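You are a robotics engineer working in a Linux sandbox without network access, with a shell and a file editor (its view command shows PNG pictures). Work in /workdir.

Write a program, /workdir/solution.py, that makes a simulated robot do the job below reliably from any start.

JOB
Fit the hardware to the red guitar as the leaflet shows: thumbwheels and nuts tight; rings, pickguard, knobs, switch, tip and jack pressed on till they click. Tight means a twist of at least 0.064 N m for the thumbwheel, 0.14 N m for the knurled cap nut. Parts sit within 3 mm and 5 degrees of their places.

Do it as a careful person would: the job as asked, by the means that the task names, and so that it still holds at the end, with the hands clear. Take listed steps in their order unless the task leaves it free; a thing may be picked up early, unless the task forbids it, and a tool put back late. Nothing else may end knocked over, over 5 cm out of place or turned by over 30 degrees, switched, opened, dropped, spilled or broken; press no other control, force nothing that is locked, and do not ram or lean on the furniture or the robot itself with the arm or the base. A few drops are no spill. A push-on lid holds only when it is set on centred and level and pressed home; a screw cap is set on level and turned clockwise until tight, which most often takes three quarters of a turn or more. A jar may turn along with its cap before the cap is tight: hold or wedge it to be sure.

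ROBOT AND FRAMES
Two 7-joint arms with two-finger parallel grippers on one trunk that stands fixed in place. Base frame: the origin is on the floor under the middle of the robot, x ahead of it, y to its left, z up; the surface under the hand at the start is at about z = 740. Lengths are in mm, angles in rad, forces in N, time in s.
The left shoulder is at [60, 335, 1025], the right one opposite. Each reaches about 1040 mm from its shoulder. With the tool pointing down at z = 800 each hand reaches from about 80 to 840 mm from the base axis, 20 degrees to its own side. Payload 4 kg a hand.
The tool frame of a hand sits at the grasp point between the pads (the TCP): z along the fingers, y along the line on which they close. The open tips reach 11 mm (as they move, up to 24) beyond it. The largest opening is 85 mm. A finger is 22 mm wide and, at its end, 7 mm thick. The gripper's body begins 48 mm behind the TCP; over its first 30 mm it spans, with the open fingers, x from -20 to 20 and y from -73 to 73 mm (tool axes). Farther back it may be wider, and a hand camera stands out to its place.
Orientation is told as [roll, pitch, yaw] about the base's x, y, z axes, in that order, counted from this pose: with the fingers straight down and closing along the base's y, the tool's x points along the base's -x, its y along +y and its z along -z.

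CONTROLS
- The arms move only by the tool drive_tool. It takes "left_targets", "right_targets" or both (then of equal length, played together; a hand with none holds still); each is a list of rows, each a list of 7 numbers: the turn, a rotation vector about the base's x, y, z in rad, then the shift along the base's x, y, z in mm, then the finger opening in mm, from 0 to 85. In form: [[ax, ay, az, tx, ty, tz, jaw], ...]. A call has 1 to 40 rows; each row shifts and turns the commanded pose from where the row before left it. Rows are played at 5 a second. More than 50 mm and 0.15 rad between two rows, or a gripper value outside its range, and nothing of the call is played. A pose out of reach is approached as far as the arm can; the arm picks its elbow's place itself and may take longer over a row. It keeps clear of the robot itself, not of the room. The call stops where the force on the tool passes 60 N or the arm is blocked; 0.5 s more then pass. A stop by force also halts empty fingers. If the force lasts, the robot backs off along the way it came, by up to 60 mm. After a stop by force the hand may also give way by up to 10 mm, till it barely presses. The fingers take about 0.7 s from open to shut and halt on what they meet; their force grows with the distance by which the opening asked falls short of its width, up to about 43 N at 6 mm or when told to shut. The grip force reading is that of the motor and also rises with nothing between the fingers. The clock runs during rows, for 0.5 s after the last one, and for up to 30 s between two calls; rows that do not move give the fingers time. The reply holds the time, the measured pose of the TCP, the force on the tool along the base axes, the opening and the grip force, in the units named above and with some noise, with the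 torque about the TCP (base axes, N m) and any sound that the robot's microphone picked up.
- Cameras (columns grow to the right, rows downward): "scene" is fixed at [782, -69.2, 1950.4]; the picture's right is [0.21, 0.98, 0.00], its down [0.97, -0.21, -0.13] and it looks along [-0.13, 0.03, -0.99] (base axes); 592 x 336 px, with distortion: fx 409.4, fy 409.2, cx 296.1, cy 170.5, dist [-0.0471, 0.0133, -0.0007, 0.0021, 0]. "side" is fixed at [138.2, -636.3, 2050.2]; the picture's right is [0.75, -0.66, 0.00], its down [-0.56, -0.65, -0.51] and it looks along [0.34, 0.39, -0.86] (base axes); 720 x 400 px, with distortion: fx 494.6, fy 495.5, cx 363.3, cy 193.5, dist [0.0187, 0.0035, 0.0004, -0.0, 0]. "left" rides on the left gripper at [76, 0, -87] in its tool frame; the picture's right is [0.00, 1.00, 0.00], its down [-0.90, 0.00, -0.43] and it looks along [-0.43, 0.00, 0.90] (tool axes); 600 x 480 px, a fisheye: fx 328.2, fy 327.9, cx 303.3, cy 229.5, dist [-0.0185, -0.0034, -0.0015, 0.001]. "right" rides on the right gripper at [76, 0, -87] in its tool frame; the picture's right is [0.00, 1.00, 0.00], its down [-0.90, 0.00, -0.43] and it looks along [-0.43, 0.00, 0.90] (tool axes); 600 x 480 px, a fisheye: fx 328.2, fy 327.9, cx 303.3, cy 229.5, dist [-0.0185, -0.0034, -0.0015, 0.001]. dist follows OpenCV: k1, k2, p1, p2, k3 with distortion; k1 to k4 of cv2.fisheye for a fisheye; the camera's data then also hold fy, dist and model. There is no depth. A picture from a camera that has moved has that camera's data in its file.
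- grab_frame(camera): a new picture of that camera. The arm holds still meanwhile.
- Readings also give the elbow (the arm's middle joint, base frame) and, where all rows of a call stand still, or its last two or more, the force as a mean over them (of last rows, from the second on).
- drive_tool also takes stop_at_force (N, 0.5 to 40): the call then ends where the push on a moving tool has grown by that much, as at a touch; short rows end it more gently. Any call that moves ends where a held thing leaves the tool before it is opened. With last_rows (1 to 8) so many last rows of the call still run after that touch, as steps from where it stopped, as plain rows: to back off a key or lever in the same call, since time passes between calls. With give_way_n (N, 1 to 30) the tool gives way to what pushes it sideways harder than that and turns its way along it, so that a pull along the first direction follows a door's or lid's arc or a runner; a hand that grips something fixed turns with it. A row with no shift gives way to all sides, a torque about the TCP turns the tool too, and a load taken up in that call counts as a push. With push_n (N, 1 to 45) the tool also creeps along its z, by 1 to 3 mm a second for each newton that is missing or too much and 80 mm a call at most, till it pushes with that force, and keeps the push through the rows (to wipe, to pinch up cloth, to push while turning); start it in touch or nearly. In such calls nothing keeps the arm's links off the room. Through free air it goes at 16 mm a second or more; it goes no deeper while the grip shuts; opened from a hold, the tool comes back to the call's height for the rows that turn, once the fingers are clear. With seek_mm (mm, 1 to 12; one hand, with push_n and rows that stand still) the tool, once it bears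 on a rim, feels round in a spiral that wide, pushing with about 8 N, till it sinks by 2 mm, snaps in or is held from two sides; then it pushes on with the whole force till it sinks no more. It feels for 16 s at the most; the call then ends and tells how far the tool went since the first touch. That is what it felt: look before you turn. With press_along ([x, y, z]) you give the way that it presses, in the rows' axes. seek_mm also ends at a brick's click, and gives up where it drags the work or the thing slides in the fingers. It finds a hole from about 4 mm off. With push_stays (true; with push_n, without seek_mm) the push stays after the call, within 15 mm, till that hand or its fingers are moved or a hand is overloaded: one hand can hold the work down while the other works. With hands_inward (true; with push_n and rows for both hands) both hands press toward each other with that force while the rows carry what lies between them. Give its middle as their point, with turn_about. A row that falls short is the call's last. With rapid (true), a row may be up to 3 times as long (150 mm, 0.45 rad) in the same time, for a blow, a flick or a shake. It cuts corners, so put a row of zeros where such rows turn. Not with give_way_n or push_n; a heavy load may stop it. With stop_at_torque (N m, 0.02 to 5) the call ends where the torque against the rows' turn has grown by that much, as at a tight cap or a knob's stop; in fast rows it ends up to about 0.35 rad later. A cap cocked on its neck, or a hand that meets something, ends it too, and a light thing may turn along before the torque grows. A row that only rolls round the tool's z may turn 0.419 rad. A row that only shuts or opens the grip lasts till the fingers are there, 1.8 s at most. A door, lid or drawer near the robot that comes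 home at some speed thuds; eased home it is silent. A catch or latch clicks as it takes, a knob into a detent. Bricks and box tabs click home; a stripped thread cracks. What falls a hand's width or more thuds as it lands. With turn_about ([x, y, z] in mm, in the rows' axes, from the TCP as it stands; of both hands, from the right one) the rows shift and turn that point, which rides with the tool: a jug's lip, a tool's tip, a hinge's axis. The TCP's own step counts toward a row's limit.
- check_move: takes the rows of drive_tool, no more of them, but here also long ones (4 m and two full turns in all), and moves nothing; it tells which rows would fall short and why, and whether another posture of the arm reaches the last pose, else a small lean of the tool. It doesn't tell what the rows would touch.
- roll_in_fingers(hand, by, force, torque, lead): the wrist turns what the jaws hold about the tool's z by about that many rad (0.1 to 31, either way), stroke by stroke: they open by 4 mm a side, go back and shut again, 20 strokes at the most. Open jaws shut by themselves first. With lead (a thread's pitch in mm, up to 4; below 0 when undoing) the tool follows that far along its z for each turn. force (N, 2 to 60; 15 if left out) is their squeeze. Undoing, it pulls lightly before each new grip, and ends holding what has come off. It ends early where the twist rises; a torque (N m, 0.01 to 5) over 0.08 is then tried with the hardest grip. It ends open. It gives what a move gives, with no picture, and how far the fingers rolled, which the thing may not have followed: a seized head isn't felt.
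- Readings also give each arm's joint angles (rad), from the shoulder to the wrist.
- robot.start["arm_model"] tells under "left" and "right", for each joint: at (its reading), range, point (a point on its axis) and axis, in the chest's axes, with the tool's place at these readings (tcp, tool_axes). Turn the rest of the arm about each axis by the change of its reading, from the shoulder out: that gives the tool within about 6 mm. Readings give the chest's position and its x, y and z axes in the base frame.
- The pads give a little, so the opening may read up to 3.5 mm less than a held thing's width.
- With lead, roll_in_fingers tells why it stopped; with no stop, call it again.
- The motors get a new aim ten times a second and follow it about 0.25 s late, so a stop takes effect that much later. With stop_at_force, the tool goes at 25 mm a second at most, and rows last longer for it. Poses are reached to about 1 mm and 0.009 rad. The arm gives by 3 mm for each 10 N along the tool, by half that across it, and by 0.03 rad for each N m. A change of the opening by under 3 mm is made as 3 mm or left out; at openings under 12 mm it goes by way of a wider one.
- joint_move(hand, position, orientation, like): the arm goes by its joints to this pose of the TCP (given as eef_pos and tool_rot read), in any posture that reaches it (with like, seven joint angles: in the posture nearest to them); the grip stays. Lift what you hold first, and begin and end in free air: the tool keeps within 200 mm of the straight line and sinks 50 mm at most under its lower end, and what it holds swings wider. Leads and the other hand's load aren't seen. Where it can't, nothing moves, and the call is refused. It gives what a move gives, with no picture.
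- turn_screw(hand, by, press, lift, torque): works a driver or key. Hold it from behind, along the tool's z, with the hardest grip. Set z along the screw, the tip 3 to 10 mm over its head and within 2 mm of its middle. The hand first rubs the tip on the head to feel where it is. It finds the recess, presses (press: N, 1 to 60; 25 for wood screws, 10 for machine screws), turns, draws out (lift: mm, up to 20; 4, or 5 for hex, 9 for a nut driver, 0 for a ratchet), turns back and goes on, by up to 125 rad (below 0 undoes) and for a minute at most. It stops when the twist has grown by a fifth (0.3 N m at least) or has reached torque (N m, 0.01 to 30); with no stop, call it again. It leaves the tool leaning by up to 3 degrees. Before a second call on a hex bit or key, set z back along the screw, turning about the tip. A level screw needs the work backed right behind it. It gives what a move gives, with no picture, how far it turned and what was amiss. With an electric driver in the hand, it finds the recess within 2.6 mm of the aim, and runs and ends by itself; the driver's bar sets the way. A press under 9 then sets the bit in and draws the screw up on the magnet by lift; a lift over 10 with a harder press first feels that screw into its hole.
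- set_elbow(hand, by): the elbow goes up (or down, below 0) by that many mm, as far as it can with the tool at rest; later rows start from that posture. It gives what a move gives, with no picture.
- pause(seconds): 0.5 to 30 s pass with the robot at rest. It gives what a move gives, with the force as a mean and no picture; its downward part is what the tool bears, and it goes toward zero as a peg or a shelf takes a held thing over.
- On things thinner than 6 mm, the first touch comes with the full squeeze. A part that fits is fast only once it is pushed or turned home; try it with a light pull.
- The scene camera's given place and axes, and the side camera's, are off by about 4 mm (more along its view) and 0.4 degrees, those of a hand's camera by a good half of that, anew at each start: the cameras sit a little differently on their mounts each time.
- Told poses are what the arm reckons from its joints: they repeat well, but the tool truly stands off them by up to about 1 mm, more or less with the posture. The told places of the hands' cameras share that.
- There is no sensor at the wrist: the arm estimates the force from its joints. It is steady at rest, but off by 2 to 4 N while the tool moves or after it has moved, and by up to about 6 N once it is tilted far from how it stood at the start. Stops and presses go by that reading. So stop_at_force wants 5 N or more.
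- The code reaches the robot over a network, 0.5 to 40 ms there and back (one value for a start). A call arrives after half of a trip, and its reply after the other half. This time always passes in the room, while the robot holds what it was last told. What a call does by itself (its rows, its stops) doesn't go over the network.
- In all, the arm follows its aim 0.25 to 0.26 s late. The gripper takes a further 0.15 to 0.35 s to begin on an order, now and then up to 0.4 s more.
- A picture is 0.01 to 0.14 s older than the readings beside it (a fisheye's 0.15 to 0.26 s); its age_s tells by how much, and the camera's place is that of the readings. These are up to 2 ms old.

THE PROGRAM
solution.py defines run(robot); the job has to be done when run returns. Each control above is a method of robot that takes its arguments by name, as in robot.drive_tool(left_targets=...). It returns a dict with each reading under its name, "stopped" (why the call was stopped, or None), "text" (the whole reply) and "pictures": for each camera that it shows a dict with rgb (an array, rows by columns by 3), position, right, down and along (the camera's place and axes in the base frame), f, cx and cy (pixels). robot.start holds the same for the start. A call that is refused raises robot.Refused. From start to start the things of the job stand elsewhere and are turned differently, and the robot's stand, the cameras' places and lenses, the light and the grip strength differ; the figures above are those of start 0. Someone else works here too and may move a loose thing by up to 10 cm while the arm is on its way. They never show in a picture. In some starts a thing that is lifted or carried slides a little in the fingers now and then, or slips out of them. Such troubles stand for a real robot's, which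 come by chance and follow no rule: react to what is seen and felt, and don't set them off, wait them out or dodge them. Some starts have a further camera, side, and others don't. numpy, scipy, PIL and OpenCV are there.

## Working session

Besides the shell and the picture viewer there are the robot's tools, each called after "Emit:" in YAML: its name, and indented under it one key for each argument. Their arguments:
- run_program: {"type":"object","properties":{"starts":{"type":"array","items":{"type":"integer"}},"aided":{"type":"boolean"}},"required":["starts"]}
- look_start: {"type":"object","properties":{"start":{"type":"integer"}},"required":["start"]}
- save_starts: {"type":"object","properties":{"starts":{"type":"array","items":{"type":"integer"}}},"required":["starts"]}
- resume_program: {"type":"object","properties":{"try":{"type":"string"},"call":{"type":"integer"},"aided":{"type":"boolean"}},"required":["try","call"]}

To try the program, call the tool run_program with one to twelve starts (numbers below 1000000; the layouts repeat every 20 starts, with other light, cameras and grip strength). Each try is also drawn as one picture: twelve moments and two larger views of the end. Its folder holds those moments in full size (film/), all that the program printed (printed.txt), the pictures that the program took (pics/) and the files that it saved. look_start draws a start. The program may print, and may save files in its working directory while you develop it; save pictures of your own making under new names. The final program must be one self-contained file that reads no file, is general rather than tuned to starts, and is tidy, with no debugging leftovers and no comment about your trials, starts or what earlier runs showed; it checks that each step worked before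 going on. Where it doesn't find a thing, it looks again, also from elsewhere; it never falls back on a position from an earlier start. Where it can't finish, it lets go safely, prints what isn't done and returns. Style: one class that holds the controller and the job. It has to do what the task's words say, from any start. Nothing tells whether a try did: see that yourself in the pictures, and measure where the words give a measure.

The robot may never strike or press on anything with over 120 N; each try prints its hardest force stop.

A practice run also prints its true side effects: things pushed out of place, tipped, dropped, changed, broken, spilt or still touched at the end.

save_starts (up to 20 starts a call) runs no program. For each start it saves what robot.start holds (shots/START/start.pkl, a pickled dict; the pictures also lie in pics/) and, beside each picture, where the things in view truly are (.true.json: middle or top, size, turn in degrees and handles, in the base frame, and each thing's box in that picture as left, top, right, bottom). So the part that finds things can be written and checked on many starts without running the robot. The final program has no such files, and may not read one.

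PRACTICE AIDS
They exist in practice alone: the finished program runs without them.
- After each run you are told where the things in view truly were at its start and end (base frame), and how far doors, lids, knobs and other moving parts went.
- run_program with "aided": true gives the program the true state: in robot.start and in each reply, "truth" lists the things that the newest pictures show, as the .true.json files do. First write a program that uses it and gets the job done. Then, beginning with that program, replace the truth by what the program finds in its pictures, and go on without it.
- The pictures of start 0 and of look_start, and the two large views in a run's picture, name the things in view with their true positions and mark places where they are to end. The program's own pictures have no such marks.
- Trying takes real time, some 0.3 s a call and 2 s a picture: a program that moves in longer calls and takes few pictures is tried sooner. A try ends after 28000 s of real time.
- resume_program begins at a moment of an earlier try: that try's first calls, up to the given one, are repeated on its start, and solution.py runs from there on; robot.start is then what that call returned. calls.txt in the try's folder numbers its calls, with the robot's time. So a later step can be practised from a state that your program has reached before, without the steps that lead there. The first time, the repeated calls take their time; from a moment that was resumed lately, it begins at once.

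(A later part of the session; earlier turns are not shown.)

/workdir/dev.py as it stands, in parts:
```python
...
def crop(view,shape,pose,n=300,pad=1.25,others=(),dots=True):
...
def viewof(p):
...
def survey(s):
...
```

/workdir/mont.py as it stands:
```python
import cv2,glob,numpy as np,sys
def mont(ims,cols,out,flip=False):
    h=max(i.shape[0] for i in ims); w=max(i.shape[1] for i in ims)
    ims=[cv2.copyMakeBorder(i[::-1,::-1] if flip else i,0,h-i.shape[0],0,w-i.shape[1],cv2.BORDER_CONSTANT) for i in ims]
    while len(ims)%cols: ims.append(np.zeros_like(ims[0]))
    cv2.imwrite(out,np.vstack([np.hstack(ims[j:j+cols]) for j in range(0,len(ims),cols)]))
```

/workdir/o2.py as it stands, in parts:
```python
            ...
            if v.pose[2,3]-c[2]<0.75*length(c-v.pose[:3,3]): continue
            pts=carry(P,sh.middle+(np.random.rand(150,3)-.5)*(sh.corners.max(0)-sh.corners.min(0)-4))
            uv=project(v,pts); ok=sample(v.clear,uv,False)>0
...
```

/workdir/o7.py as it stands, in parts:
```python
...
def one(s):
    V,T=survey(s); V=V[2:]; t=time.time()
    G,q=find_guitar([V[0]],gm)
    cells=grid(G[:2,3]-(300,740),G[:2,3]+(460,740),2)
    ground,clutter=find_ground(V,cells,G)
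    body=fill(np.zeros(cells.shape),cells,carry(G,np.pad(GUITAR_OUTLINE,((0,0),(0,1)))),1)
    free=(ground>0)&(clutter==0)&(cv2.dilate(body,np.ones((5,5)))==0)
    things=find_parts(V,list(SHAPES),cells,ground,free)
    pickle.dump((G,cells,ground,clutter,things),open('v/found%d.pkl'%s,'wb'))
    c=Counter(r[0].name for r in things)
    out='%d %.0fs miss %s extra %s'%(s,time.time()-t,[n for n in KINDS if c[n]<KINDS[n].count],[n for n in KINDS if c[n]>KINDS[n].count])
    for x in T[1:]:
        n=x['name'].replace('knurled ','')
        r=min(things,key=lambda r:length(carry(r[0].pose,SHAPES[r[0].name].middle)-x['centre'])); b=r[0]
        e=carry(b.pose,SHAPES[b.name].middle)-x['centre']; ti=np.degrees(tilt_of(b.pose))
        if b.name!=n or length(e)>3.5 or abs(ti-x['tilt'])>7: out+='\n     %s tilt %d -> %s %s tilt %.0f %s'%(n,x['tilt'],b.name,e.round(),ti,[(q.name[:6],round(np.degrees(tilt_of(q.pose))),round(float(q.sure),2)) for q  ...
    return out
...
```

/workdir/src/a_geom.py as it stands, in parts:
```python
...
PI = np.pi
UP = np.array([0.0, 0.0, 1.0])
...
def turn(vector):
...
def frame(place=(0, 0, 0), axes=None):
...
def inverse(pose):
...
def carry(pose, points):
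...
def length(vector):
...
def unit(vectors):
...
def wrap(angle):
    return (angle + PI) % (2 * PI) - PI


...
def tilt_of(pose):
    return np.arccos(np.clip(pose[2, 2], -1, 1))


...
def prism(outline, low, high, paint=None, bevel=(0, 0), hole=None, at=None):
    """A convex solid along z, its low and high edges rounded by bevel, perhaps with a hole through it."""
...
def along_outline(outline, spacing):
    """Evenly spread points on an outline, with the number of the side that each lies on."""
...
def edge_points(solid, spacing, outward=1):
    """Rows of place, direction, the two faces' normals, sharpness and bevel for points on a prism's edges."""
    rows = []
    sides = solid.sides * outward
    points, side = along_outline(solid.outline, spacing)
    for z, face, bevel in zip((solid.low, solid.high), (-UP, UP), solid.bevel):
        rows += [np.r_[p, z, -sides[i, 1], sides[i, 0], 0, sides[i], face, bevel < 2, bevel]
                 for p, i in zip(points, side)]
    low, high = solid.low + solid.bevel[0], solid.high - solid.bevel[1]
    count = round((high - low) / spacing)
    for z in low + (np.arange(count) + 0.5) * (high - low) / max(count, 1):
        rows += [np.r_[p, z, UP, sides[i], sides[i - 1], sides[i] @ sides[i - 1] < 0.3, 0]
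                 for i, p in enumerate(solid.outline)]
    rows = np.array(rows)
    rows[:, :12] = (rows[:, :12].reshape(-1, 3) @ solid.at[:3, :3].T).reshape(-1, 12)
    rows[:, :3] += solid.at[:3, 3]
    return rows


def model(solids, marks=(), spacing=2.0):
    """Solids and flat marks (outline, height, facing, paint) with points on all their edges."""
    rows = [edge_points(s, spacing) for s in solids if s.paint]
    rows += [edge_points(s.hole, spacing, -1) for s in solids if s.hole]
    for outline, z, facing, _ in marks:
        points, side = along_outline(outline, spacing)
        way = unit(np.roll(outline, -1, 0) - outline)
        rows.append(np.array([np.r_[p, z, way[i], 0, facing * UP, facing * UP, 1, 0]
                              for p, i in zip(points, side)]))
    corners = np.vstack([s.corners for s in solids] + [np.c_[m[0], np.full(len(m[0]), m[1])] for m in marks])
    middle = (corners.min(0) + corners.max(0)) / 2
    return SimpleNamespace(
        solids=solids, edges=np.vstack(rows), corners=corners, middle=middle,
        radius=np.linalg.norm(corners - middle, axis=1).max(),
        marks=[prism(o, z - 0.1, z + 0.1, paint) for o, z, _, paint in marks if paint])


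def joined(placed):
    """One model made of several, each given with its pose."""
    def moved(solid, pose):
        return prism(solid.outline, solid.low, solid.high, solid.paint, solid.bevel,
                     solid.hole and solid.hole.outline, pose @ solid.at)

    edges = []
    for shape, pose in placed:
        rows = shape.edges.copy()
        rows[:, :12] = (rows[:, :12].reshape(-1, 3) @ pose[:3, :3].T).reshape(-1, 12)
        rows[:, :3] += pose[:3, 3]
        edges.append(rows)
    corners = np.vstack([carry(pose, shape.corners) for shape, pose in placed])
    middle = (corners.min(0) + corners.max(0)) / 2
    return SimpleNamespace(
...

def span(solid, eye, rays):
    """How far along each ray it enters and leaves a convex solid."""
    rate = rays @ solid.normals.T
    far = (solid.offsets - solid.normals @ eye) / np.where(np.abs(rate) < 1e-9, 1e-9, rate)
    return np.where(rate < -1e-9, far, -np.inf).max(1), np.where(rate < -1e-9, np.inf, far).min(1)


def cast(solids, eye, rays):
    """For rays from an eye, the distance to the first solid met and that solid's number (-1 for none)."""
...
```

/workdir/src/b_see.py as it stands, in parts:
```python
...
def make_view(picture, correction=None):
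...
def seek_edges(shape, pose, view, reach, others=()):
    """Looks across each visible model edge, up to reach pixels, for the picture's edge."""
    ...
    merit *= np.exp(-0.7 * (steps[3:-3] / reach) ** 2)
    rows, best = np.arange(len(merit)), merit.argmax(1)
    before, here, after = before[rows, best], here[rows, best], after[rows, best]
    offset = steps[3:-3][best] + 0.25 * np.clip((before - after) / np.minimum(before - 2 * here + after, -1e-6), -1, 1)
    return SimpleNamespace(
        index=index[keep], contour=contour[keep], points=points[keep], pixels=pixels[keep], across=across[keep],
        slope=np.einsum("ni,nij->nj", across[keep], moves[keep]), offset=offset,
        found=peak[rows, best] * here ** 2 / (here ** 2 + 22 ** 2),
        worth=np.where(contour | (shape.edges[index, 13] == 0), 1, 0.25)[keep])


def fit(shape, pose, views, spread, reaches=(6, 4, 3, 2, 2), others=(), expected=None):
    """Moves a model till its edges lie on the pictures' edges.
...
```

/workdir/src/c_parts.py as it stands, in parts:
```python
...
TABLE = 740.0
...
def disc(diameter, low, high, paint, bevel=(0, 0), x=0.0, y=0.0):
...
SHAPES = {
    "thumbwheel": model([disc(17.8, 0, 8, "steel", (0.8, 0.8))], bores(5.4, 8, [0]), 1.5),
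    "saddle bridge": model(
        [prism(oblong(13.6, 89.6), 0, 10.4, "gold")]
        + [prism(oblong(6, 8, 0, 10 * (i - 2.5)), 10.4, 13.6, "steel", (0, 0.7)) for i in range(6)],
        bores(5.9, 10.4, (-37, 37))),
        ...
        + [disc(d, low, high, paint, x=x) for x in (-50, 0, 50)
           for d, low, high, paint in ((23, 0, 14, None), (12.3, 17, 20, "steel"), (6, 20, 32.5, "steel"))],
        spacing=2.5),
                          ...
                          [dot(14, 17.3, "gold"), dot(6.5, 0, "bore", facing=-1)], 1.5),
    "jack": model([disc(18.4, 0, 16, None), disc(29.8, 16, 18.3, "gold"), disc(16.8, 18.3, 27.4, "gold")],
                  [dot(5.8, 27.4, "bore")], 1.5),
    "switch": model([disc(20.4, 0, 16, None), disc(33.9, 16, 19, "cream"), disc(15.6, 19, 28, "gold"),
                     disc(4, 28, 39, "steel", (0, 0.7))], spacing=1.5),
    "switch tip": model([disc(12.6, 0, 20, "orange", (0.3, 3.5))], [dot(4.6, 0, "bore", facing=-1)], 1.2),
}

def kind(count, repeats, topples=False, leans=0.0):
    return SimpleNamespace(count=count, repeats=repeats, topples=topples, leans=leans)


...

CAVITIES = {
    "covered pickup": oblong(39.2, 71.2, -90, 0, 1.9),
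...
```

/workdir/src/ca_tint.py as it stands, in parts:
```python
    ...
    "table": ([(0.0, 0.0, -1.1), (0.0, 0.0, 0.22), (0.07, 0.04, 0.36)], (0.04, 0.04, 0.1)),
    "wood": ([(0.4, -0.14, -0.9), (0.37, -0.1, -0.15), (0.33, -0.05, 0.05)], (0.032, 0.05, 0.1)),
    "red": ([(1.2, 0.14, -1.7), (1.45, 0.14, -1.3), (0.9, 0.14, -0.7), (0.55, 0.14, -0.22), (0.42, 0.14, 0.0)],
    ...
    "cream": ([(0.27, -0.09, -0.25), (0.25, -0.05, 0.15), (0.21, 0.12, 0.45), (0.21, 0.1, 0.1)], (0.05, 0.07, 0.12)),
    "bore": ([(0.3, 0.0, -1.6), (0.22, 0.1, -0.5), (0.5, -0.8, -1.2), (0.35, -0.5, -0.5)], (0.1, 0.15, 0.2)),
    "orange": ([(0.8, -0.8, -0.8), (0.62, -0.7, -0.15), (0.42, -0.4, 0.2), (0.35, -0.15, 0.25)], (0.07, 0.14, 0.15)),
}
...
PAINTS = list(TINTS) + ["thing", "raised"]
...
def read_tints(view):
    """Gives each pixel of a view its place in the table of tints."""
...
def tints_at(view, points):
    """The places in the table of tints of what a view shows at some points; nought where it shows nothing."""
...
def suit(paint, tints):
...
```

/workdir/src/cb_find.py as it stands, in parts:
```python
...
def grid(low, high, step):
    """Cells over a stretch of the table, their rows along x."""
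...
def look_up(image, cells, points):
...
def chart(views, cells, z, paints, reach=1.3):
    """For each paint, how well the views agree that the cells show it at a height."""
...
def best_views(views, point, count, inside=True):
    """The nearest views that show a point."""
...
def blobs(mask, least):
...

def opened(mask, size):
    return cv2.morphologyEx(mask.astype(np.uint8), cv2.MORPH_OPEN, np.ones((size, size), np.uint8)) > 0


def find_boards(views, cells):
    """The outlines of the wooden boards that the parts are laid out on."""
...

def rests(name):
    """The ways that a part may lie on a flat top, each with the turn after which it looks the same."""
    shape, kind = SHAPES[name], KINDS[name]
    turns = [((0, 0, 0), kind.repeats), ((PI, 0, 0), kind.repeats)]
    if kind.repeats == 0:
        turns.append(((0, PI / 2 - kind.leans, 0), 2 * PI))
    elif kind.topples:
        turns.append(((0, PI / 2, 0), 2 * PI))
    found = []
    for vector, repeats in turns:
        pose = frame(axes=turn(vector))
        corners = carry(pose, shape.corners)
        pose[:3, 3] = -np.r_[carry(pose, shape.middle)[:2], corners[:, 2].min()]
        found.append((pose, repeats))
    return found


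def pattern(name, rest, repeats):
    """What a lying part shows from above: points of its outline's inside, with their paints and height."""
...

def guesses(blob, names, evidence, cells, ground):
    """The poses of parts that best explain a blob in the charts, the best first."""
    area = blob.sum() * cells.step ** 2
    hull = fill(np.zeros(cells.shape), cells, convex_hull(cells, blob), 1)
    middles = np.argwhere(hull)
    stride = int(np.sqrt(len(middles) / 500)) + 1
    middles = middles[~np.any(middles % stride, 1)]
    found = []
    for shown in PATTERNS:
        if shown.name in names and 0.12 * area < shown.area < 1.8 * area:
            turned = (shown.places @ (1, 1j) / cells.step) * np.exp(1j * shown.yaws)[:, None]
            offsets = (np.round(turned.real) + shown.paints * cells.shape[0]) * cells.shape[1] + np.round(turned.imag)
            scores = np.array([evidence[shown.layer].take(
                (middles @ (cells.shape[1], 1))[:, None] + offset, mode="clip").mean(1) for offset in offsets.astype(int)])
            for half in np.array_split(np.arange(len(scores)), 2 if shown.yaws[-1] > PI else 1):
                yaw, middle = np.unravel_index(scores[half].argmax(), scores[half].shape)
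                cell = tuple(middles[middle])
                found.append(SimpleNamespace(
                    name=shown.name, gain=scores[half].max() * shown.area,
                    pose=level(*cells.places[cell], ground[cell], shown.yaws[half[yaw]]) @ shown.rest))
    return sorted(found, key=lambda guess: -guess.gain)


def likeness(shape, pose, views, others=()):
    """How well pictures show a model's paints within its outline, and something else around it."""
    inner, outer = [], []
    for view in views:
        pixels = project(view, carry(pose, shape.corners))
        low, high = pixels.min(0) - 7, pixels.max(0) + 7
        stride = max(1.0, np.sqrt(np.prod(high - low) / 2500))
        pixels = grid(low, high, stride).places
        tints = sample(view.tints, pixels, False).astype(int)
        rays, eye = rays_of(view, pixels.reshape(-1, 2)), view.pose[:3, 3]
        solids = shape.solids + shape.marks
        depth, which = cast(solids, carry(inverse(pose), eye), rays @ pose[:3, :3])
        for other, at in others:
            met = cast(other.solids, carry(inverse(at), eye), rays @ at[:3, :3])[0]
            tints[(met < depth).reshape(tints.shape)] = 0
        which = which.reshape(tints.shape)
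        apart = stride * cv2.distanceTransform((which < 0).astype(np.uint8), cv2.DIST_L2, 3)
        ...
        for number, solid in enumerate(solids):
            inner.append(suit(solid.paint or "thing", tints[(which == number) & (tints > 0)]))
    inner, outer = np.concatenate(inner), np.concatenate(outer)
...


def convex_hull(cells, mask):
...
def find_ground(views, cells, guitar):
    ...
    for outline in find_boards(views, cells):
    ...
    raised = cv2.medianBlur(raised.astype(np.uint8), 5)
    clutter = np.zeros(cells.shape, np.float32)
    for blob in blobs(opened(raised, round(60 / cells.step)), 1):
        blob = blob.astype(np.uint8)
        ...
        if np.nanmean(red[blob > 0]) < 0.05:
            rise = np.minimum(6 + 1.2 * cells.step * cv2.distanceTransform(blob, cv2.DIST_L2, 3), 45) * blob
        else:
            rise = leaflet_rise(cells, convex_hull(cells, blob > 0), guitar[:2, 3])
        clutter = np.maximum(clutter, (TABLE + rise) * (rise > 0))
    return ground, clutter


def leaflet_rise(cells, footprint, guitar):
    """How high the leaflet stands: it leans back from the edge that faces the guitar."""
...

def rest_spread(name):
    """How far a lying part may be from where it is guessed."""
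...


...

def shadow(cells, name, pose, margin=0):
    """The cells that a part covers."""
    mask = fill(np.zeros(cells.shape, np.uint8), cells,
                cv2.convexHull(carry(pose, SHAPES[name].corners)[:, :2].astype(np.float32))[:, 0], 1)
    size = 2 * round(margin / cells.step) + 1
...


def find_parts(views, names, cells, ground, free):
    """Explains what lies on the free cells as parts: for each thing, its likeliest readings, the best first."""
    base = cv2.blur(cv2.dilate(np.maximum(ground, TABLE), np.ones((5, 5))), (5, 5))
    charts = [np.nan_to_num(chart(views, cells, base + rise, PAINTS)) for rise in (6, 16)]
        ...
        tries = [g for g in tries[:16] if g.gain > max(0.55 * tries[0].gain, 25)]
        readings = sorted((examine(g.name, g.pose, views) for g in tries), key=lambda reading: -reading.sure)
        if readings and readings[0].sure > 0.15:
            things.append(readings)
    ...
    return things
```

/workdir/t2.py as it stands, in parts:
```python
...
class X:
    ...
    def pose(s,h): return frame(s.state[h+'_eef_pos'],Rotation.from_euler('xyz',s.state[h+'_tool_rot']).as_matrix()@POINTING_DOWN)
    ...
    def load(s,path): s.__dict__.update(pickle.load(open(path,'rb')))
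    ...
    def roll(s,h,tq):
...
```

View /workdir/v/a.png

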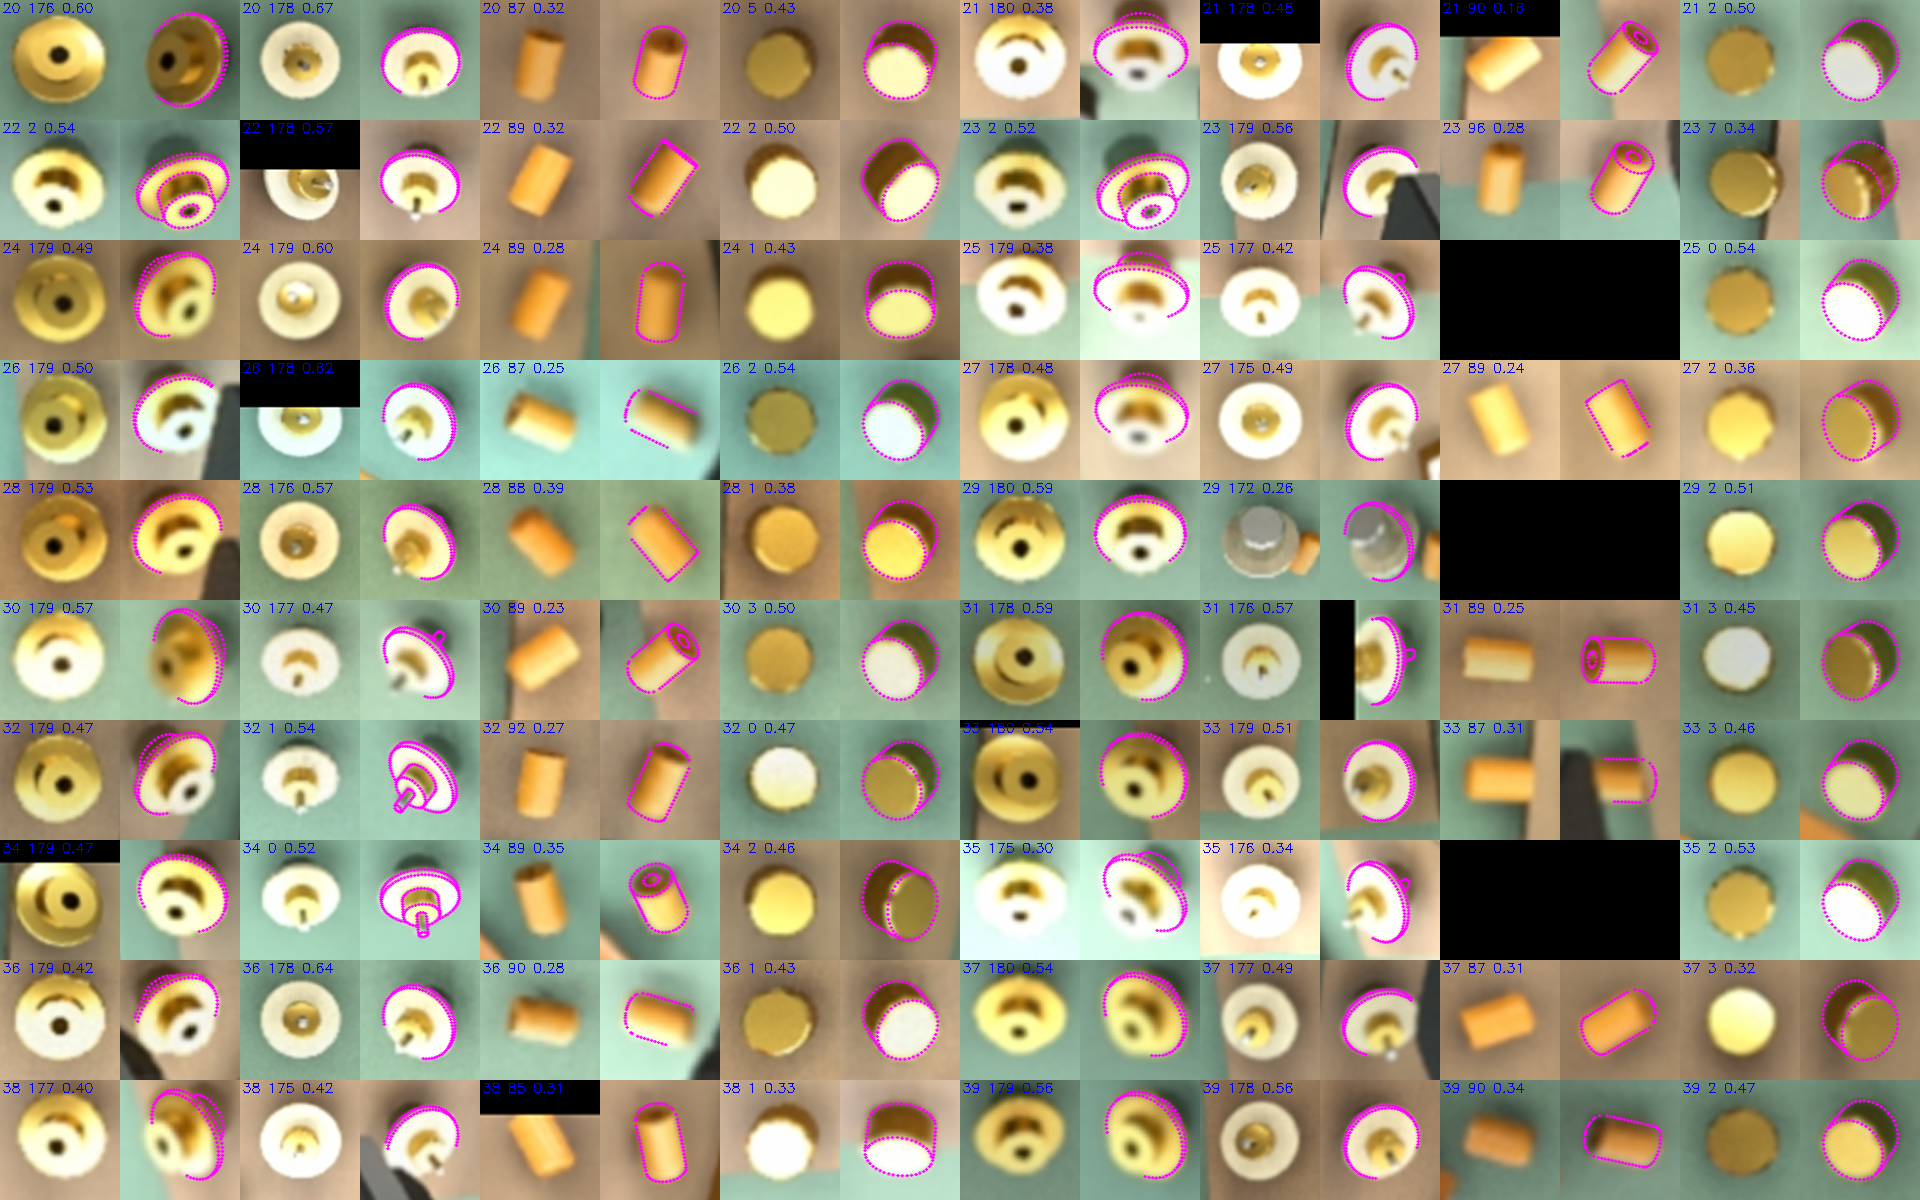

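```bash
cd /workdir && cat > o10.py <<'EOF'
from dev import *
ims=[]
for r in ('006','016','017','015'):
  for f in glob.glob('runs/%s_start13/log.pkl'%r):
    L=pickle.load(open(f,'rb'))
    c=np.array([435.8,-384.7,746.3]); rows=[]
    for p in L:
        if 'pose' in p: v=viewof(p)
        else:
            v=make_view(p); read_tints(v)
        if tints_at(v,c[None])[0]>0 and length(v.pose[:3,3]-c)<230: rows.append((length(v.pose[:3,3]-c),v))
    for d,v in sorted(rows,key=lambda r:r[0])[:6]:
        im=crop(v,SHAPES['switch tip'],frame(c-(0,0,10)),260,1.7,dots=False); cv2.putText(im,'%s %s'%(r,(v.pose[:3,3]-c).round()),(2,12),0,.45,(255,0,0),1); ims.append(im)
V,T=survey(29); c=np.array([693,-272,757]); 
G,cells,ground,clutter,things=pickle.load(open('v/found29.pkl','rb')); r=[r[0] for r in things if r[0].name=='switch'][0]; print(r.pose[:3,3]); c=carry(r.pose,SHAPES['switch'].middle)
for v in best_views(V,c,6):
    im=crop(v,SHAPES['switch'],r.pose,260,1.2,dots=False); cv2.putText(im,'%s'%((v.pose[:3,3]-c).round()),(2,12),0,.45,(255,0,0),1); ims.append(im)
mont(ims,6,'v/a.png')
EOF
python o10.py
```

```text
[ 683.71512544 -280.21638095  775.79477456]
```

View /workdir/v/a.png

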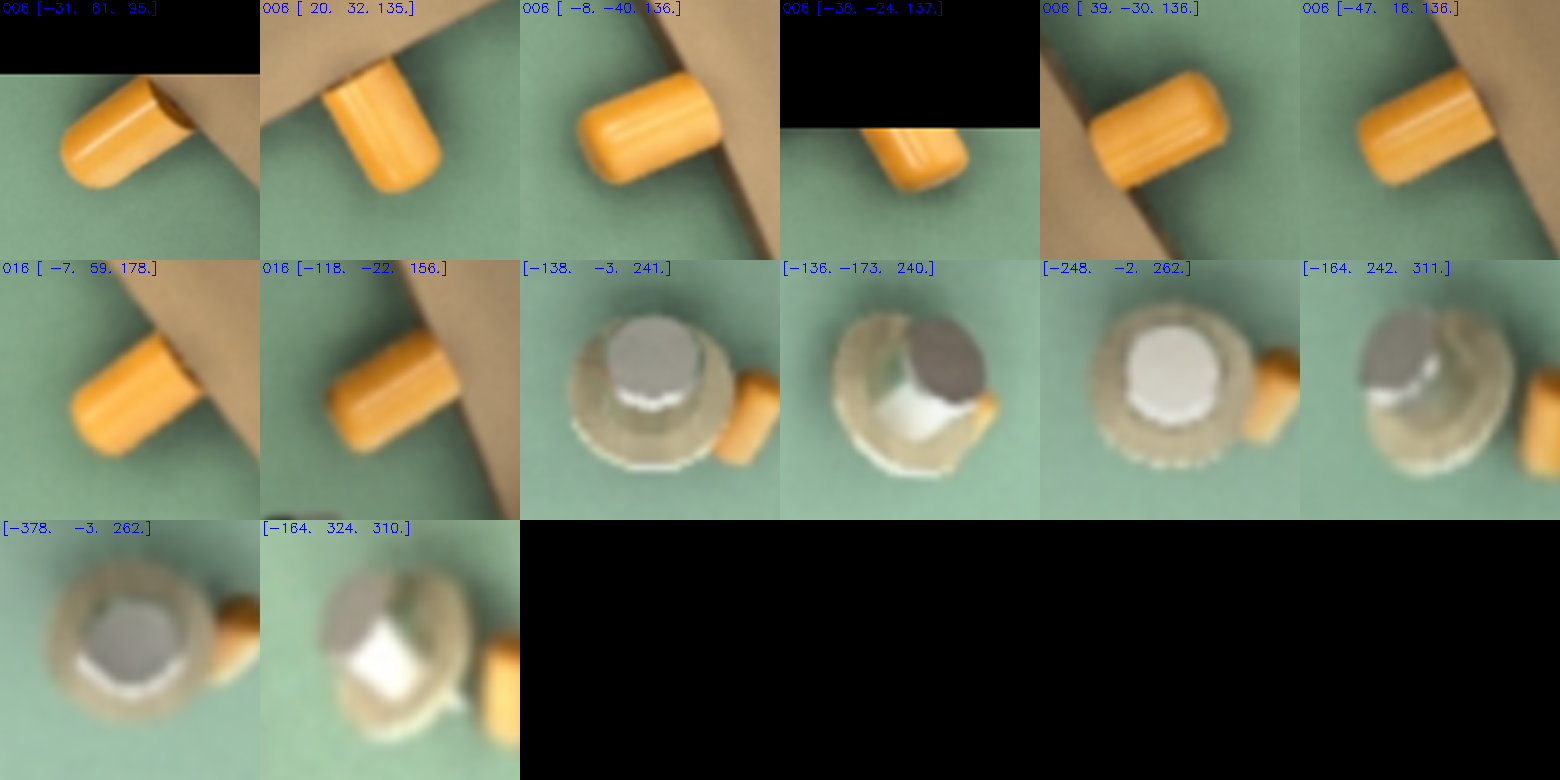

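```bash
cd /workdir && python - <<'EOF'
s=open('src/a_geom.py').read()
a=s.index('def model('); b=s.index('def span(')
s=s[:a]+'''def model(solids, marks=(), spacing=2.0):
    """Solids and flat marks (outline, height, facing, paint) with points on all their edges."""
    rows = [edge_points(s, spacing) for s in solids] + [edge_points(s.hole, spacing, -1) for s in solids if s.hole]
    skin = np.vstack([s.corners for s in solids] + [edge_points(s, 2 * spacing)[:, :3] for s in solids])
    for outline, z, facing, _ in marks:
        points, side = along_outline(outline, spacing)
        way = unit(np.roll(outline, -1, 0) - outline)
        rows.append(np.array([np.r_[p, z, way[i], 0, facing * UP, facing * UP, 1, 0]
                              for p, i in zip(points, side)]))
    return bounded(solids, [prism(o, z - 0.1, z + 0.1, paint) for o, z, _, paint in marks if paint],
                   np.vstack(rows), skin)


def bounded(solids, marks, edges, skin):
    middle = (edges[:, :3].min(0) + edges[:, :3].max(0)) / 2
    return SimpleNamespace(solids=solids, marks=marks, edges=edges, skin=skin, middle=middle,
                           radius=np.linalg.norm(skin - middle, axis=1).max())


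def joined(placed):
    """One model made of several, each given with its pose."""
    def moved(solid, pose):
        return prism(solid.outline, solid.low, solid.high, solid.paint, solid.bevel,
                     solid.hole and solid.hole.outline, pose @ solid.at)

    return bounded([moved(s, pose) for shape, pose in placed for s in shape.solids], [],
                   np.vstack([moved_edges(shape.edges, pose) for shape, pose in placed]),
                   np.vstack([carry(pose, shape.skin) for shape, pose in placed]))


'''+s[b:]
s=s.replace('''    rows = np.array(rows)
    rows[:, :12] = (rows[:, :12].reshape(-1, 3) @ solid.at[:3, :3].T).reshape(-1, 12)
    rows[:, :3] += solid.at[:3, 3]
    return rows
''','''    return moved_edges(np.array(rows), solid.at)


def moved_edges(rows, pose):
    directions = (rows[:, 3:12].reshape(-1, 3) @ pose[:3, :3].T).reshape(-1, 9)
    return np.c_[carry(pose, rows[:, :3]), directions, rows[:, 12:]]
''')
s=s.replace("    return (angle + PI)","    return (angle + PI)")
s=s.replace("    return np.arccos(np.clip(pose[2, 2], -1, 1))","    return float(np.arccos(np.clip(pose[2, 2], -1, 1)))")
open('src/a_geom.py','w').write(s)

s=open('src/c_parts.py').read()
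s=s.replace("((23, 0, 14, None),",'((23, 0, 14, "mirror"),').replace("disc(18.4, 0, 16, None)",'disc(18.4, 0, 16, "mirror")').replace("disc(20.4, 0, 16, None)",'disc(20.4, 0, 16, "mirror")')
a=s.index('def kind('); b=s.index('CAVITIES = ')
s=s[:a]+'''def kind(count, repeats, lies=()):
    """lies lists the turns about its y at which a part may lie other than upright."""
    return SimpleNamespace(count=count, repeats=repeats, lies=(0,) + lies)


ANY_WAY = (PI / 2, PI)
KINDS = {
    "thumbwheel": kind(2, 0, (PI / 2,)), "saddle bridge": kind(1, PI, ANY_WAY), "tailpiece bar": kind(1, PI, ANY_WAY),
    "cap nut": kind(2, 0, ANY_WAY), "twin-coil pickup": kind(1, PI, ANY_WAY), "slim pickup": kind(1, PI, ANY_WAY),
    "covered pickup": kind(1, PI, ANY_WAY), "pickup ring": kind(2, PI, (PI,)), "pickguard": kind(1, 2 * PI, (PI,)),
    "control plate": kind(1, 2 * PI), "control knob": kind(3, 0, ANY_WAY), "jack": kind(1, 0, (1.23, 2.19, PI)),
    "switch": kind(1, 0, (1.17, 2.21)), "switch tip": kind(1, 0, ANY_WAY),
}

'''+s[b:]
open('src/c_parts.py','w').write(s)

s=open('src/ca_tint.py').read()
s=s.replace('''    "bore": (''','''    "mirror": ([(0.05, 0.0, -0.7), (0.22, 0.08, -0.6), (0.21, 0.12, 0.45)], (0.1, 0.1, 0.2)),
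    "bore": (''').replace("(0.33, -0.05, 0.05)]","(0.33, -0.05, 0.05), (0.3, -0.02, 0.1)]")
open('src/ca_tint.py','w').write(s)

s=open('src/cb_find.py').read()
a=s.index('def rests('); b=s.index('def guesses(')
s=s[:a]+'''def pattern(name, lean):
    """What a lying part shows from above: points inside its outline, with their paints."""
    shape = SHAPES[name]
    rest = frame(axes=turn((0, lean, 0)))
    rest[:3, 3] = -np.r_[carry(rest, shape.middle)[:2], carry(rest, shape.skin)[:, 2].min()]
    step = 1.5 if shape.radius < 30 else 3.0
    places = grid((-shape.radius, -shape.radius), (shape.radius, shape.radius), step).places.reshape(-1, 2)
    eye, solids = carry(inverse(rest), (0, 0, 4000)), shape.solids + shape.marks
    depth, which = cast(solids, eye, unit(carry(inverse(rest), np.pad(places, ((0, 0), (0, 1)))) - eye))
    paints = np.array([PAINTS.index(s.paint) for s in solids])[which[which >= 0]]
    repeats = KINDS[name].repeats if lean in (0, PI) else 2 * PI
    yaws = np.linspace(0, repeats, max(1, round(repeats * max(shape.radius, 25) / 7)), endpoint=False)
    return SimpleNamespace(name=name, rest=rest, places=places[which >= 0], paints=paints, yaws=yaws,
                           area=len(paints) * step ** 2, layer=int(4000 - depth[which >= 0].mean() > 13))


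PATTERNS = [pattern(name, lean) for name in SHAPES for lean in KINDS[name].lies]


'''+s[b:]
s=s.replace('suit(solid.paint or "thing",','suit(solid.paint,').replace("carry(pose, shape.corners)","carry(pose, shape.skin)").replace("SHAPES[name].corners","SHAPES[name].skin")
a=s.index('def rest_spread('); b=s.index('def shadow(')
s=s[:a]+'''def rests(shape, pose, cells, ground):
    """The poses near a given one in which a part may rest on the ground."""
    middle = carry(pose, shape.middle)
    skin = carry(pose, shape.skin) - middle
    leans = np.clip(14 / shape.radius, 0.3, 0.8) * np.linspace(-1, 1, 21)
    turns = Rotation.from_rotvec([(x, y, 0) for x in leans for y in leans]).as_matrix()
    points = skin @ turns.transpose(0, 2, 1) + middle * (1, 1, 0)
    heights = (look_up(ground, cells, points) - points[..., 2]).max(1).astype(np.float32).reshape(21, 21)
    heights += 0.3 * np.hypot(*np.meshgrid(leans, leans))
    lowest = np.pad((heights == cv2.erode(heights, np.ones((7, 7))))[1:-1, 1:-1], 1).ravel()
    chosen = sorted(np.flatnonzero(lowest), key=heights.take)[:2] + [len(turns) // 2]
    return [frame((*middle[:2], heights.take(i)), turns[i]) @ frame(-middle) @ pose for i in dict.fromkeys(chosen)]


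def edge_shares(shape, pose, views, others):
    """The share of a model's edges that the views show, and that of its marks in the view that shows them best."""
    flat = np.all(shape.edges[:, 6:9] == shape.edges[:, 9:12], 1)
    found, worth, marks = 0.0, 1e-6, []
    for view in views:
        edges = seek_edges(shape, pose, view, 2, others)
        hit, mark = edges.found * np.exp(-0.5 * edges.offset ** 2), flat[edges.index]
        found, worth = found + hit[~mark] @ edges.worth[~mark], worth + edges.worth[~mark].sum()
        facing = unit(view.pose[:3, 3] - edges.points) @ pose[:3, :3] * shape.edges[edges.index, 6:9]
        mark &= facing.sum(1) > 0.4
        if mark.sum() > 6:
            marks.append(hit[mark].mean())
    return found / worth, max(marks, default=None)


def examine(name, pose, views, cells, ground, others=(), reaches=(7, 5, 3, 2, 2)):
    """A part fitted to the views from a guessed pose, with how sure that is."""
    shape = SHAPES[name]
    views = best_views(views, carry(pose, shape.middle), 4)
    if not views:
        return SimpleNamespace(name=name, pose=pose, sure=0.0)
    pose, _ = fit(shape, pose, views, (0.05, 0.05, 0.2, 6, 6, 1.5), reaches, others)
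    share, marks = edge_shares(shape, pose, views, others)
    inside, around = likeness(shape, pose, views, others)
    skin = carry(pose, shape.skin)
    gap = (skin[:, 2] - look_up(ground, cells, skin)).min()
    usual = np.interp(tilt_of(pose), (0.1, 0.5, 1.6, 2.6), (1, 0.85, 0.8, 0.6))
    marked = 1 if marks is None else 0.75 + 0.9 * marks
    sure = share * inside * around * usual * marked / (1 + (gap / 5) ** 2)
    return SimpleNamespace(name=name, pose=pose, sure=float(sure), terms=(share, inside, around, marks or -1, gap))


'''+s[b:]
s=s.replace('''        readings = sorted((examine(g.name, g.pose, views) for g in tries), key=lambda reading: -reading.sure)
''','''        readings = sorted((examine(g.name, pose, views, cells, ground)
                           for g in tries for pose in rests(SHAPES[g.name], g.pose, cells, ground)),
                          key=lambda reading: -reading.sure)
''').replace('''    base = cv2.blur(cv2.dilate(np.maximum(ground, TABLE), np.ones((5, 5))), (5, 5))''','''    ground = np.maximum(ground, TABLE)
    base = cv2.blur(cv2.dilate(ground, np.ones((5, 5))), (5, 5))''').replace("readings[0].sure > 0.15","readings[0].sure > 0.12")
open('src/cb_find.py','w').write(s)
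EOF
sed -i 's/shape.corners/shape.skin/g; s/sh.corners/sh.skin/g' dev.py
python - <<'EOF'
s=open('/workdir/o7.py').read()
s=s.replace("[n for n in KINDS if c[n]>KINDS[n].count])","[(n,[round(r[0].sure,2) for r in things if r[0].name==n]) for n in KINDS if c[n]>KINDS[n].count])\n    out+=' low %s'%[(r[0].name,round(r[0].sure,2)) for r in things if r[0].sure<.25]+' lying %s'%[(r[0].name,round(np.degrees(tilt_of(r[0].pose)))) for r in things if tilt_of(r[0].pose)>.5 and 'tip' not in r[0].name]")
open('/workdir/o7.py','w').write(s)
EOF
time python o7.py | tr -d "',"
```

```text
20 9s miss [] extra [] low [(covered pickup 0.16)] lying [(covered pickup 179)]
     covered pickup tilt 0 -> covered pickup [ 1. -0. -2.] tilt 179 [(covere 179 0.16) (covere 7 0.14) (covere 90 0.11) (covere 100 0.06)]
21 13s miss [] extra [] low [(switch tip 0.15)] lying []
22 9s miss [] extra [] low [] lying []
23 11s miss [] extra [] low [] lying []
24 9s miss [] extra [] low [] lying []
25 10s miss [switch tip] extra [(cap nut [0.14 0.44 0.55])] low [(cap nut 0.14)] lying [(cap nut 88)]
26 11s miss [] extra [] low [] lying []
27 12s miss [] extra [] low [(switch tip 0.19)] lying [(cap nut 89)]
28 11s miss [] extra [] low [] lying []
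29 10s miss [] extra [] low [(switch 0.23) (switch tip 0.13) (thumbwheel 0.17)] lying [(switch 127) (thumbwheel 50)]
     thumbwheel tilt 90 -> thumbwheel [-2.  2.  4.] tilt 50 [(thumbw 50 0.17) (thumbw 130 0.14) (thumbw 89 0.07) (thumbw 91 0.07)]
30 12s miss [] extra [] low [(switch tip 0.18)] lying [(slim pickup 89)]
31 10s miss [] extra [] low [(switch tip 0.22)] lying []
32 10s miss [] extra [] low [(switch tip 0.23)] lying []
33 11s miss [] extra [] low [(switch tip 0.19)] lying []
34 10s miss [] extra [] low [(slim pickup 0.22) (covered pickup 0.17)] lying [(slim pickup 178) (covered pickup 179)]
     covered pickup tilt 0 -> covered pickup [-0. -1. -1.] tilt 179 [(covere 179 0.17) (covere 7 0.09) (covere 82 0.05) (covere 89 0.04)]
     slim pickup tilt 0 -> slim pickup [ 0. -1. -0.] tilt 178 [(slim p 178 0.22) (slim p 90 0.09) (covere 179 0.07) (slim p 92 0.05)]
35 12s miss [jack switch tip] extra [] low [] lying []
36 12s miss [] extra [] low [] lying []
37 10s miss [control knob] extra [] low [] lying []
     control knob tilt 0 -> thumbwheel [-95. -16.  -5.] tilt 0 [(thumbw 0 0.74)]
38 10s miss [] extra [] low [] lying []
39 9s miss [] extra [] low [] lying []
real	1m58.507s
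user	3m42.869s
sys	0m2.846s
```

```bash
cd /workdir && python - <<'EOF'
s=open('src/b_see.py').read()
s=s.replace('''        worth=np.where(contour | (shape.edges[index, 13] == 0), 1, 0.25)[keep])''','''        mark=mark[keep], worth=(np.where(contour | (shape.edges[index, 13] == 0), 1, 0.25) * trust)[keep])''')
s=s.replace('''    return SimpleNamespace(
        index=index[keep]''','''    mark = np.all(shape.edges[index, 6:9] == shape.edges[index, 9:12], 1)
    trust = np.where(mark & (reach > 3) & bool(shape.marks), 0.05, 1)
    return SimpleNamespace(
        index=index[keep]''')
open('src/b_see.py','w').write(s)
s=open('src/cb_find.py').read()
s=s.replace('''    flat = np.all(shape.edges[:, 6:9] == shape.edges[:, 9:12], 1)
''','').replace("flat[edges.index]","edges.mark")
open('src/cb_find.py','w').write(s)
EOF
cat > o11.py <<'EOF'
from dev import *
import sys
cols=[]
for s in range(20,40):
    V,T=survey(s); V=V[2:]; G,cells,ground,clutter,things=pickle.load(open('v/found%d.pkl'%s,'rb'))
    for r in things:
        if r[0].name=='switch tip':
            r=r[0]; c=[]
            for v in best_views(V,r.pose[:3,3],4):
                t=tints_at(v,carry(r.pose,np.array([0,0,10])+np.random.uniform(-1,1,(40,3))*(3.5,3.5,7))); t=t[t>0]; c.append(TINT_LOW+TINT_STEP*(np.array(np.unravel_index(t,TINT_STEPS)).T+.5))
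            c=np.vstack(c); print(s,np.round(r.terms,2),np.percentile(c,[10,50,90],axis=0).T.round(2).tolist())
ims=[]
for s in (35,37,25,29):
    V,T=survey(s); V=V[2:]; G,cells,ground,clutter,things=pickle.load(open('v/found%d.pkl'%s,'rb'))
    base=cv2.blur(cv2.dilate(np.maximum(ground,740),np.ones((5,5))),(5,5))
    c=np.nan_to_num(np.maximum(chart(V,cells,base+6,['thing'])[0],chart(V,cells,base+16,['thing'])[0]))
    im=np.dstack([c,c*(clutter==0),c])
    for r in things: im[...,0][shadow(cells,r[0].name,r[0].pose)]=0
    ims.append(cv2.resize((im*255).astype(np.uint8)[::-1,::-1][:,440:],None,fx=1.5,fy=1.5))
mont(ims,4,'v/a.png')
EOF
python o11.py
```

```text
20 [ 0.62  0.64  0.88 -1.   -0.73] [[0.47, 0.53, 0.63], [-0.99, -0.63, -0.43], [-0.25, 0.05, 0.15]]
21 [ 0.72  0.3   0.79  0.35 -0.52] [[0.22, 0.41, 0.58], [-0.81, -0.47, -0.09], [-0.35, -0.05, 0.15]]
22 [ 0.68  0.63  0.83 -1.   -1.25] [[0.42, 0.51, 0.62], [-0.93, -0.66, -0.49], [-0.25, 0.05, 0.05]]
23 [ 0.7   0.61  0.72  0.34 -0.74] [[0.36, 0.42, 0.58], [-0.79, -0.39, -0.27], [-0.15, 0.15, 0.25]]
24 [ 0.51  0.65  0.87  0.49 -0.21] [[0.52, 0.56, 0.62], [-0.89, -0.64, -0.53], [-0.25, 0.05, 0.15]]
26 [ 0.71  0.41  0.93  0.5  -0.28] [[0.29, 0.47, 0.57], [-0.8, -0.51, -0.18], [-0.45, -0.05, 0.15]]
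27 [ 0.65  0.46  0.89  0.23 -1.27] [[0.26, 0.32, 0.48], [-0.57, -0.41, -0.23], [-0.15, 0.05, 0.15]]
28 [0.74 0.58 0.9  0.5  1.06] [[0.32, 0.42, 0.54], [-0.69, -0.53, -0.35], [-0.05, 0.05, 0.15]]
29 [ 0.55  0.41  0.64  0.39 -0.43] [[0.22, 0.44, 0.54], [-0.61, -0.38, 0.07], [-0.25, 0.05, 0.15]]
30 [ 0.64  0.49  0.77 -1.   -1.39] [[0.26, 0.35, 0.52], [-0.73, -0.39, -0.23], [-0.15, 0.05, 0.15]]
31 [ 0.64  0.51  0.86  0.31 -1.22] [[0.28, 0.42, 0.6], [-0.83, -0.43, -0.23], [-0.25, 0.05, 0.15]]
32 [ 0.58  0.63  0.81 -1.   -0.8 ] [[0.41, 0.48, 0.62], [-0.95, -0.53, -0.33], [-0.25, 0.05, 0.15]]
33 [ 0.56  0.68  0.79  0.36 -2.42] [[0.43, 0.51, 0.58], [-0.69, -0.55, -0.43], [-0.15, 0.05, 0.15]]
34 [ 0.78  0.56  0.9   0.42 -1.82] [[0.42, 0.46, 0.57], [-0.87, -0.43, -0.35], [-0.06, 0.15, 0.15]]
36 [ 0.78  0.39  0.92  0.43 -0.32] [[0.31, 0.51, 0.59], [-0.85, -0.61, -0.25], [-0.45, -0.15, 0.15]]
37 [ 0.58  0.67  0.85  0.52 -1.18] [[0.52, 0.58, 0.63], [-0.81, -0.67, -0.57], [-0.15, 0.05, 0.15]]
38 [ 0.7   0.58  0.87  0.38 -0.08] [[0.32, 0.39, 0.53], [-0.69, -0.46, -0.29], [-0.15, 0.05, 0.15]]
39 [ 0.67  0.6   0.87  0.35 -1.6 ] [[0.54, 0.58, 0.61], [-0.73, -0.58, -0.49], [-0.25, -0.05, 0.06]]
```

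View /workdir/v/a.png

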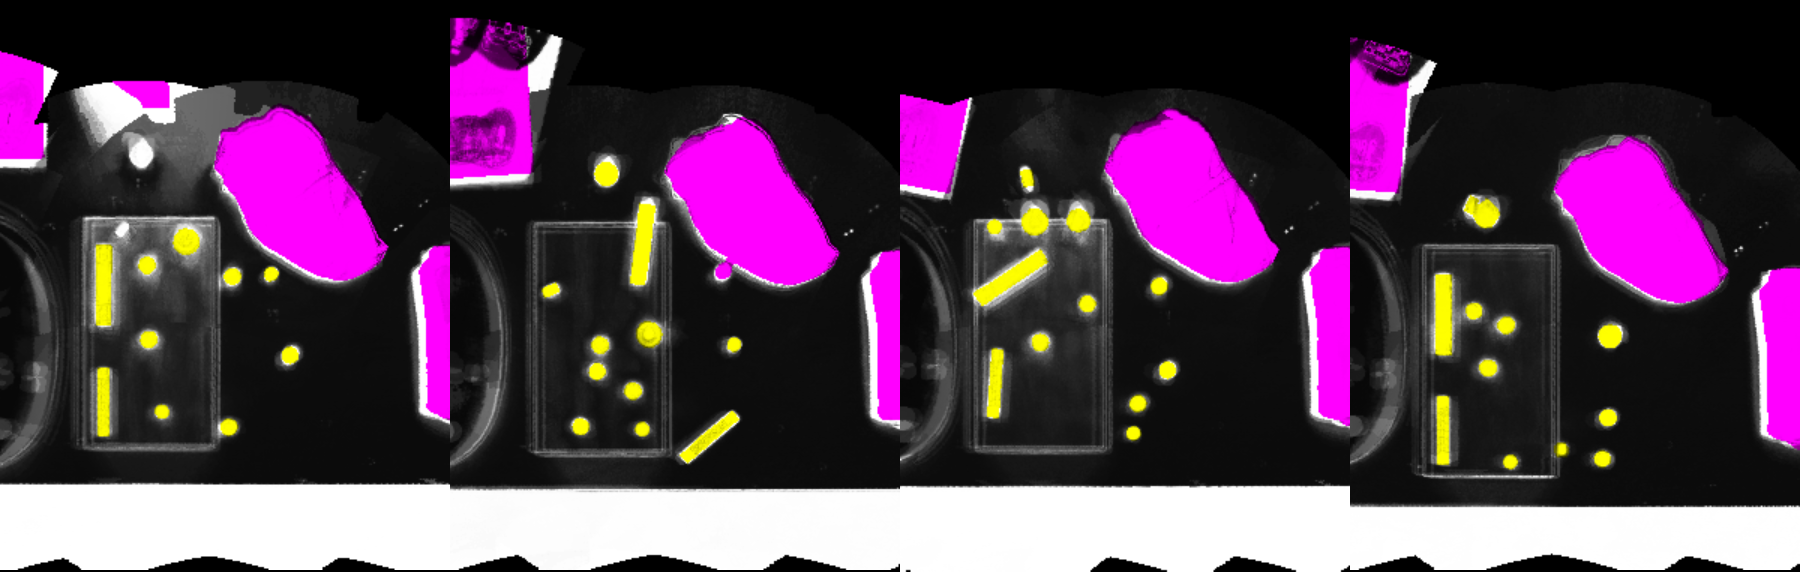

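```bash
cd /workdir && python - <<'EOF'
s=open('src/ca_tint.py').read()
s=s.replace('([(0.8, -0.8, -0.8), (0.62, -0.7, -0.15), (0.42, -0.4, 0.2), (0.35, -0.15, 0.25)], (0.07, 0.14, 0.15))','([(0.75, -0.9, -0.9), (0.58, -0.85, -0.25), (0.54, -0.55, 0.05), (0.3, -0.3, 0.15)], (0.08, 0.17, 0.2))')
open('src/ca_tint.py','w').write(s)
s=open('src/cb_find.py').read()
s=s.replace('''    clutter = np.zeros(cells.shape, np.float32)
    for blob in blobs(opened(raised, round(60 / cells.step)), 1):''','''    clutter, free = np.zeros(cells.shape, np.float32), ground > 0
    for blob in blobs(opened(raised, round(60 / cells.step)), 1):''')
s=s.replace('''            rise = np.minimum(6 + 1.2 * cells.step * cv2.distanceTransform(blob, cv2.DIST_L2, 3), 45) * blob
        else:
            rise = leaflet_rise(cells, convex_hull(cells, blob > 0), guitar[:2, 3])
''','''            rise = np.minimum(6 + 1.2 * cells.step * cv2.distanceTransform(blob, cv2.DIST_L2, 3), 45) * blob
            free &= ~opened(blob, round(30 / cells.step))
        else:
            rise = leaflet_rise(cells, convex_hull(cells, blob > 0), guitar[:2, 3])
            free &= rise == 0
''').replace("return ground, clutter","return ground, clutter, free")
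s=s.replace("np.ones((size, size), np.uint8)) > 0\n\n\ndef find_boards","round_patch(size)) > 0\n\n\ndef find_boards")
s=s.replace("def opened(","def round_patch(size):\n    return cv2.getStructuringElement(cv2.MORPH_ELLIPSE if size > 4 else cv2.MORPH_RECT, (size, size))\n\n\ndef opened(")
open('src/cb_find.py','w').write(s)
s=open('o7.py').read()
s=s.replace("ground,clutter=find","ground,clutter,free=find").replace("free=(ground>0)&(clutter==0)&","free=free&")
open('o7.py','w').write(s)
EOF
time python o7.py | tr -d "',"
```

```text
20 8s miss [] extra [] low [] lying []
21 14s miss [] extra [] low [] lying []
22 9s miss [] extra [] low [] lying []
23 11s miss [] extra [] low [] lying []
24 9s miss [] extra [] low [] lying []
25 10s miss [] extra [] low [(switch tip 0.25)] lying []
26 10s miss [] extra [] low [] lying []
27 11s miss [] extra [] low [] lying [(cap nut 89)]
28 11s miss [] extra [] low [] lying []
29 9s miss [pickguard] extra [] low [(switch 0.23) (switch tip 0.16) (thumbwheel 0.17)] lying [(switch 127) (thumbwheel 50)]
     pickguard tilt 0 -> twin-coil pickup [-187.  100.   16.] tilt 0 [(twin-c 0 0.53) (twin-c 177 0.16) (twin-c 85 0.14) (twin-c 97 0.12)]
     thumbwheel tilt 90 -> thumbwheel [-2.  2.  4.] tilt 50 [(thumbw 50 0.17) (thumbw 130 0.13) (thumbw 91 0.07) (thumbw 89 0.07)]
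30 11s miss [] extra [] low [] lying [(slim pickup 89)]
31 10s miss [] extra [] low [] lying []
32 10s miss [] extra [] low [] lying []
33 10s miss [] extra [] low [(switch tip 0.21)] lying []
34 9s miss [] extra [] low [] lying []
35 12s miss [jack] extra [] low [(switch tip 0.18)] lying []
36 11s miss [] extra [] low [] lying []
37 10s miss [] extra [] low [] lying []
38 11s miss [] extra [] low [] lying []
39 9s miss [] extra [] low [] lying []
real	1m53.877s
user	3m34.272s
sys	0m2.602s
```

```bash
cd /workdir && sed -i 's/opened(raised, round(60 \/ cells.step))/opened(raised, round(80 \/ cells.step))/' src/cb_find.py && ls runs/016_start13 runs/016_start13/film | head -50 && python -c "
import cv2,glob
from mont import mont
f=sorted(glob.glob('runs/016_start13/film/*'))
print(cv2.imread(f[0]).shape)
mont([cv2.imread(x) for x in f[1:5]],2,'v/a.png')"
```

```text
runs/016_start13:
calls.txt
film
film.png
log.pkl
pics
printed.txt
s12.pkl
s16.pkl
s20.pkl
s24.pkl
s4.pkl
s8.pkl
solution.py

runs/016_start13/film:
00_842s.png
01_886s.png
02_886s.png
03_935s.png
04_985s.png
05_985s.png
06_1037s.png
07_1037s.png
08_1093s.png
09_1151s.png
10_1151s.png
11_1169s.png
(400, 640, 3)
```

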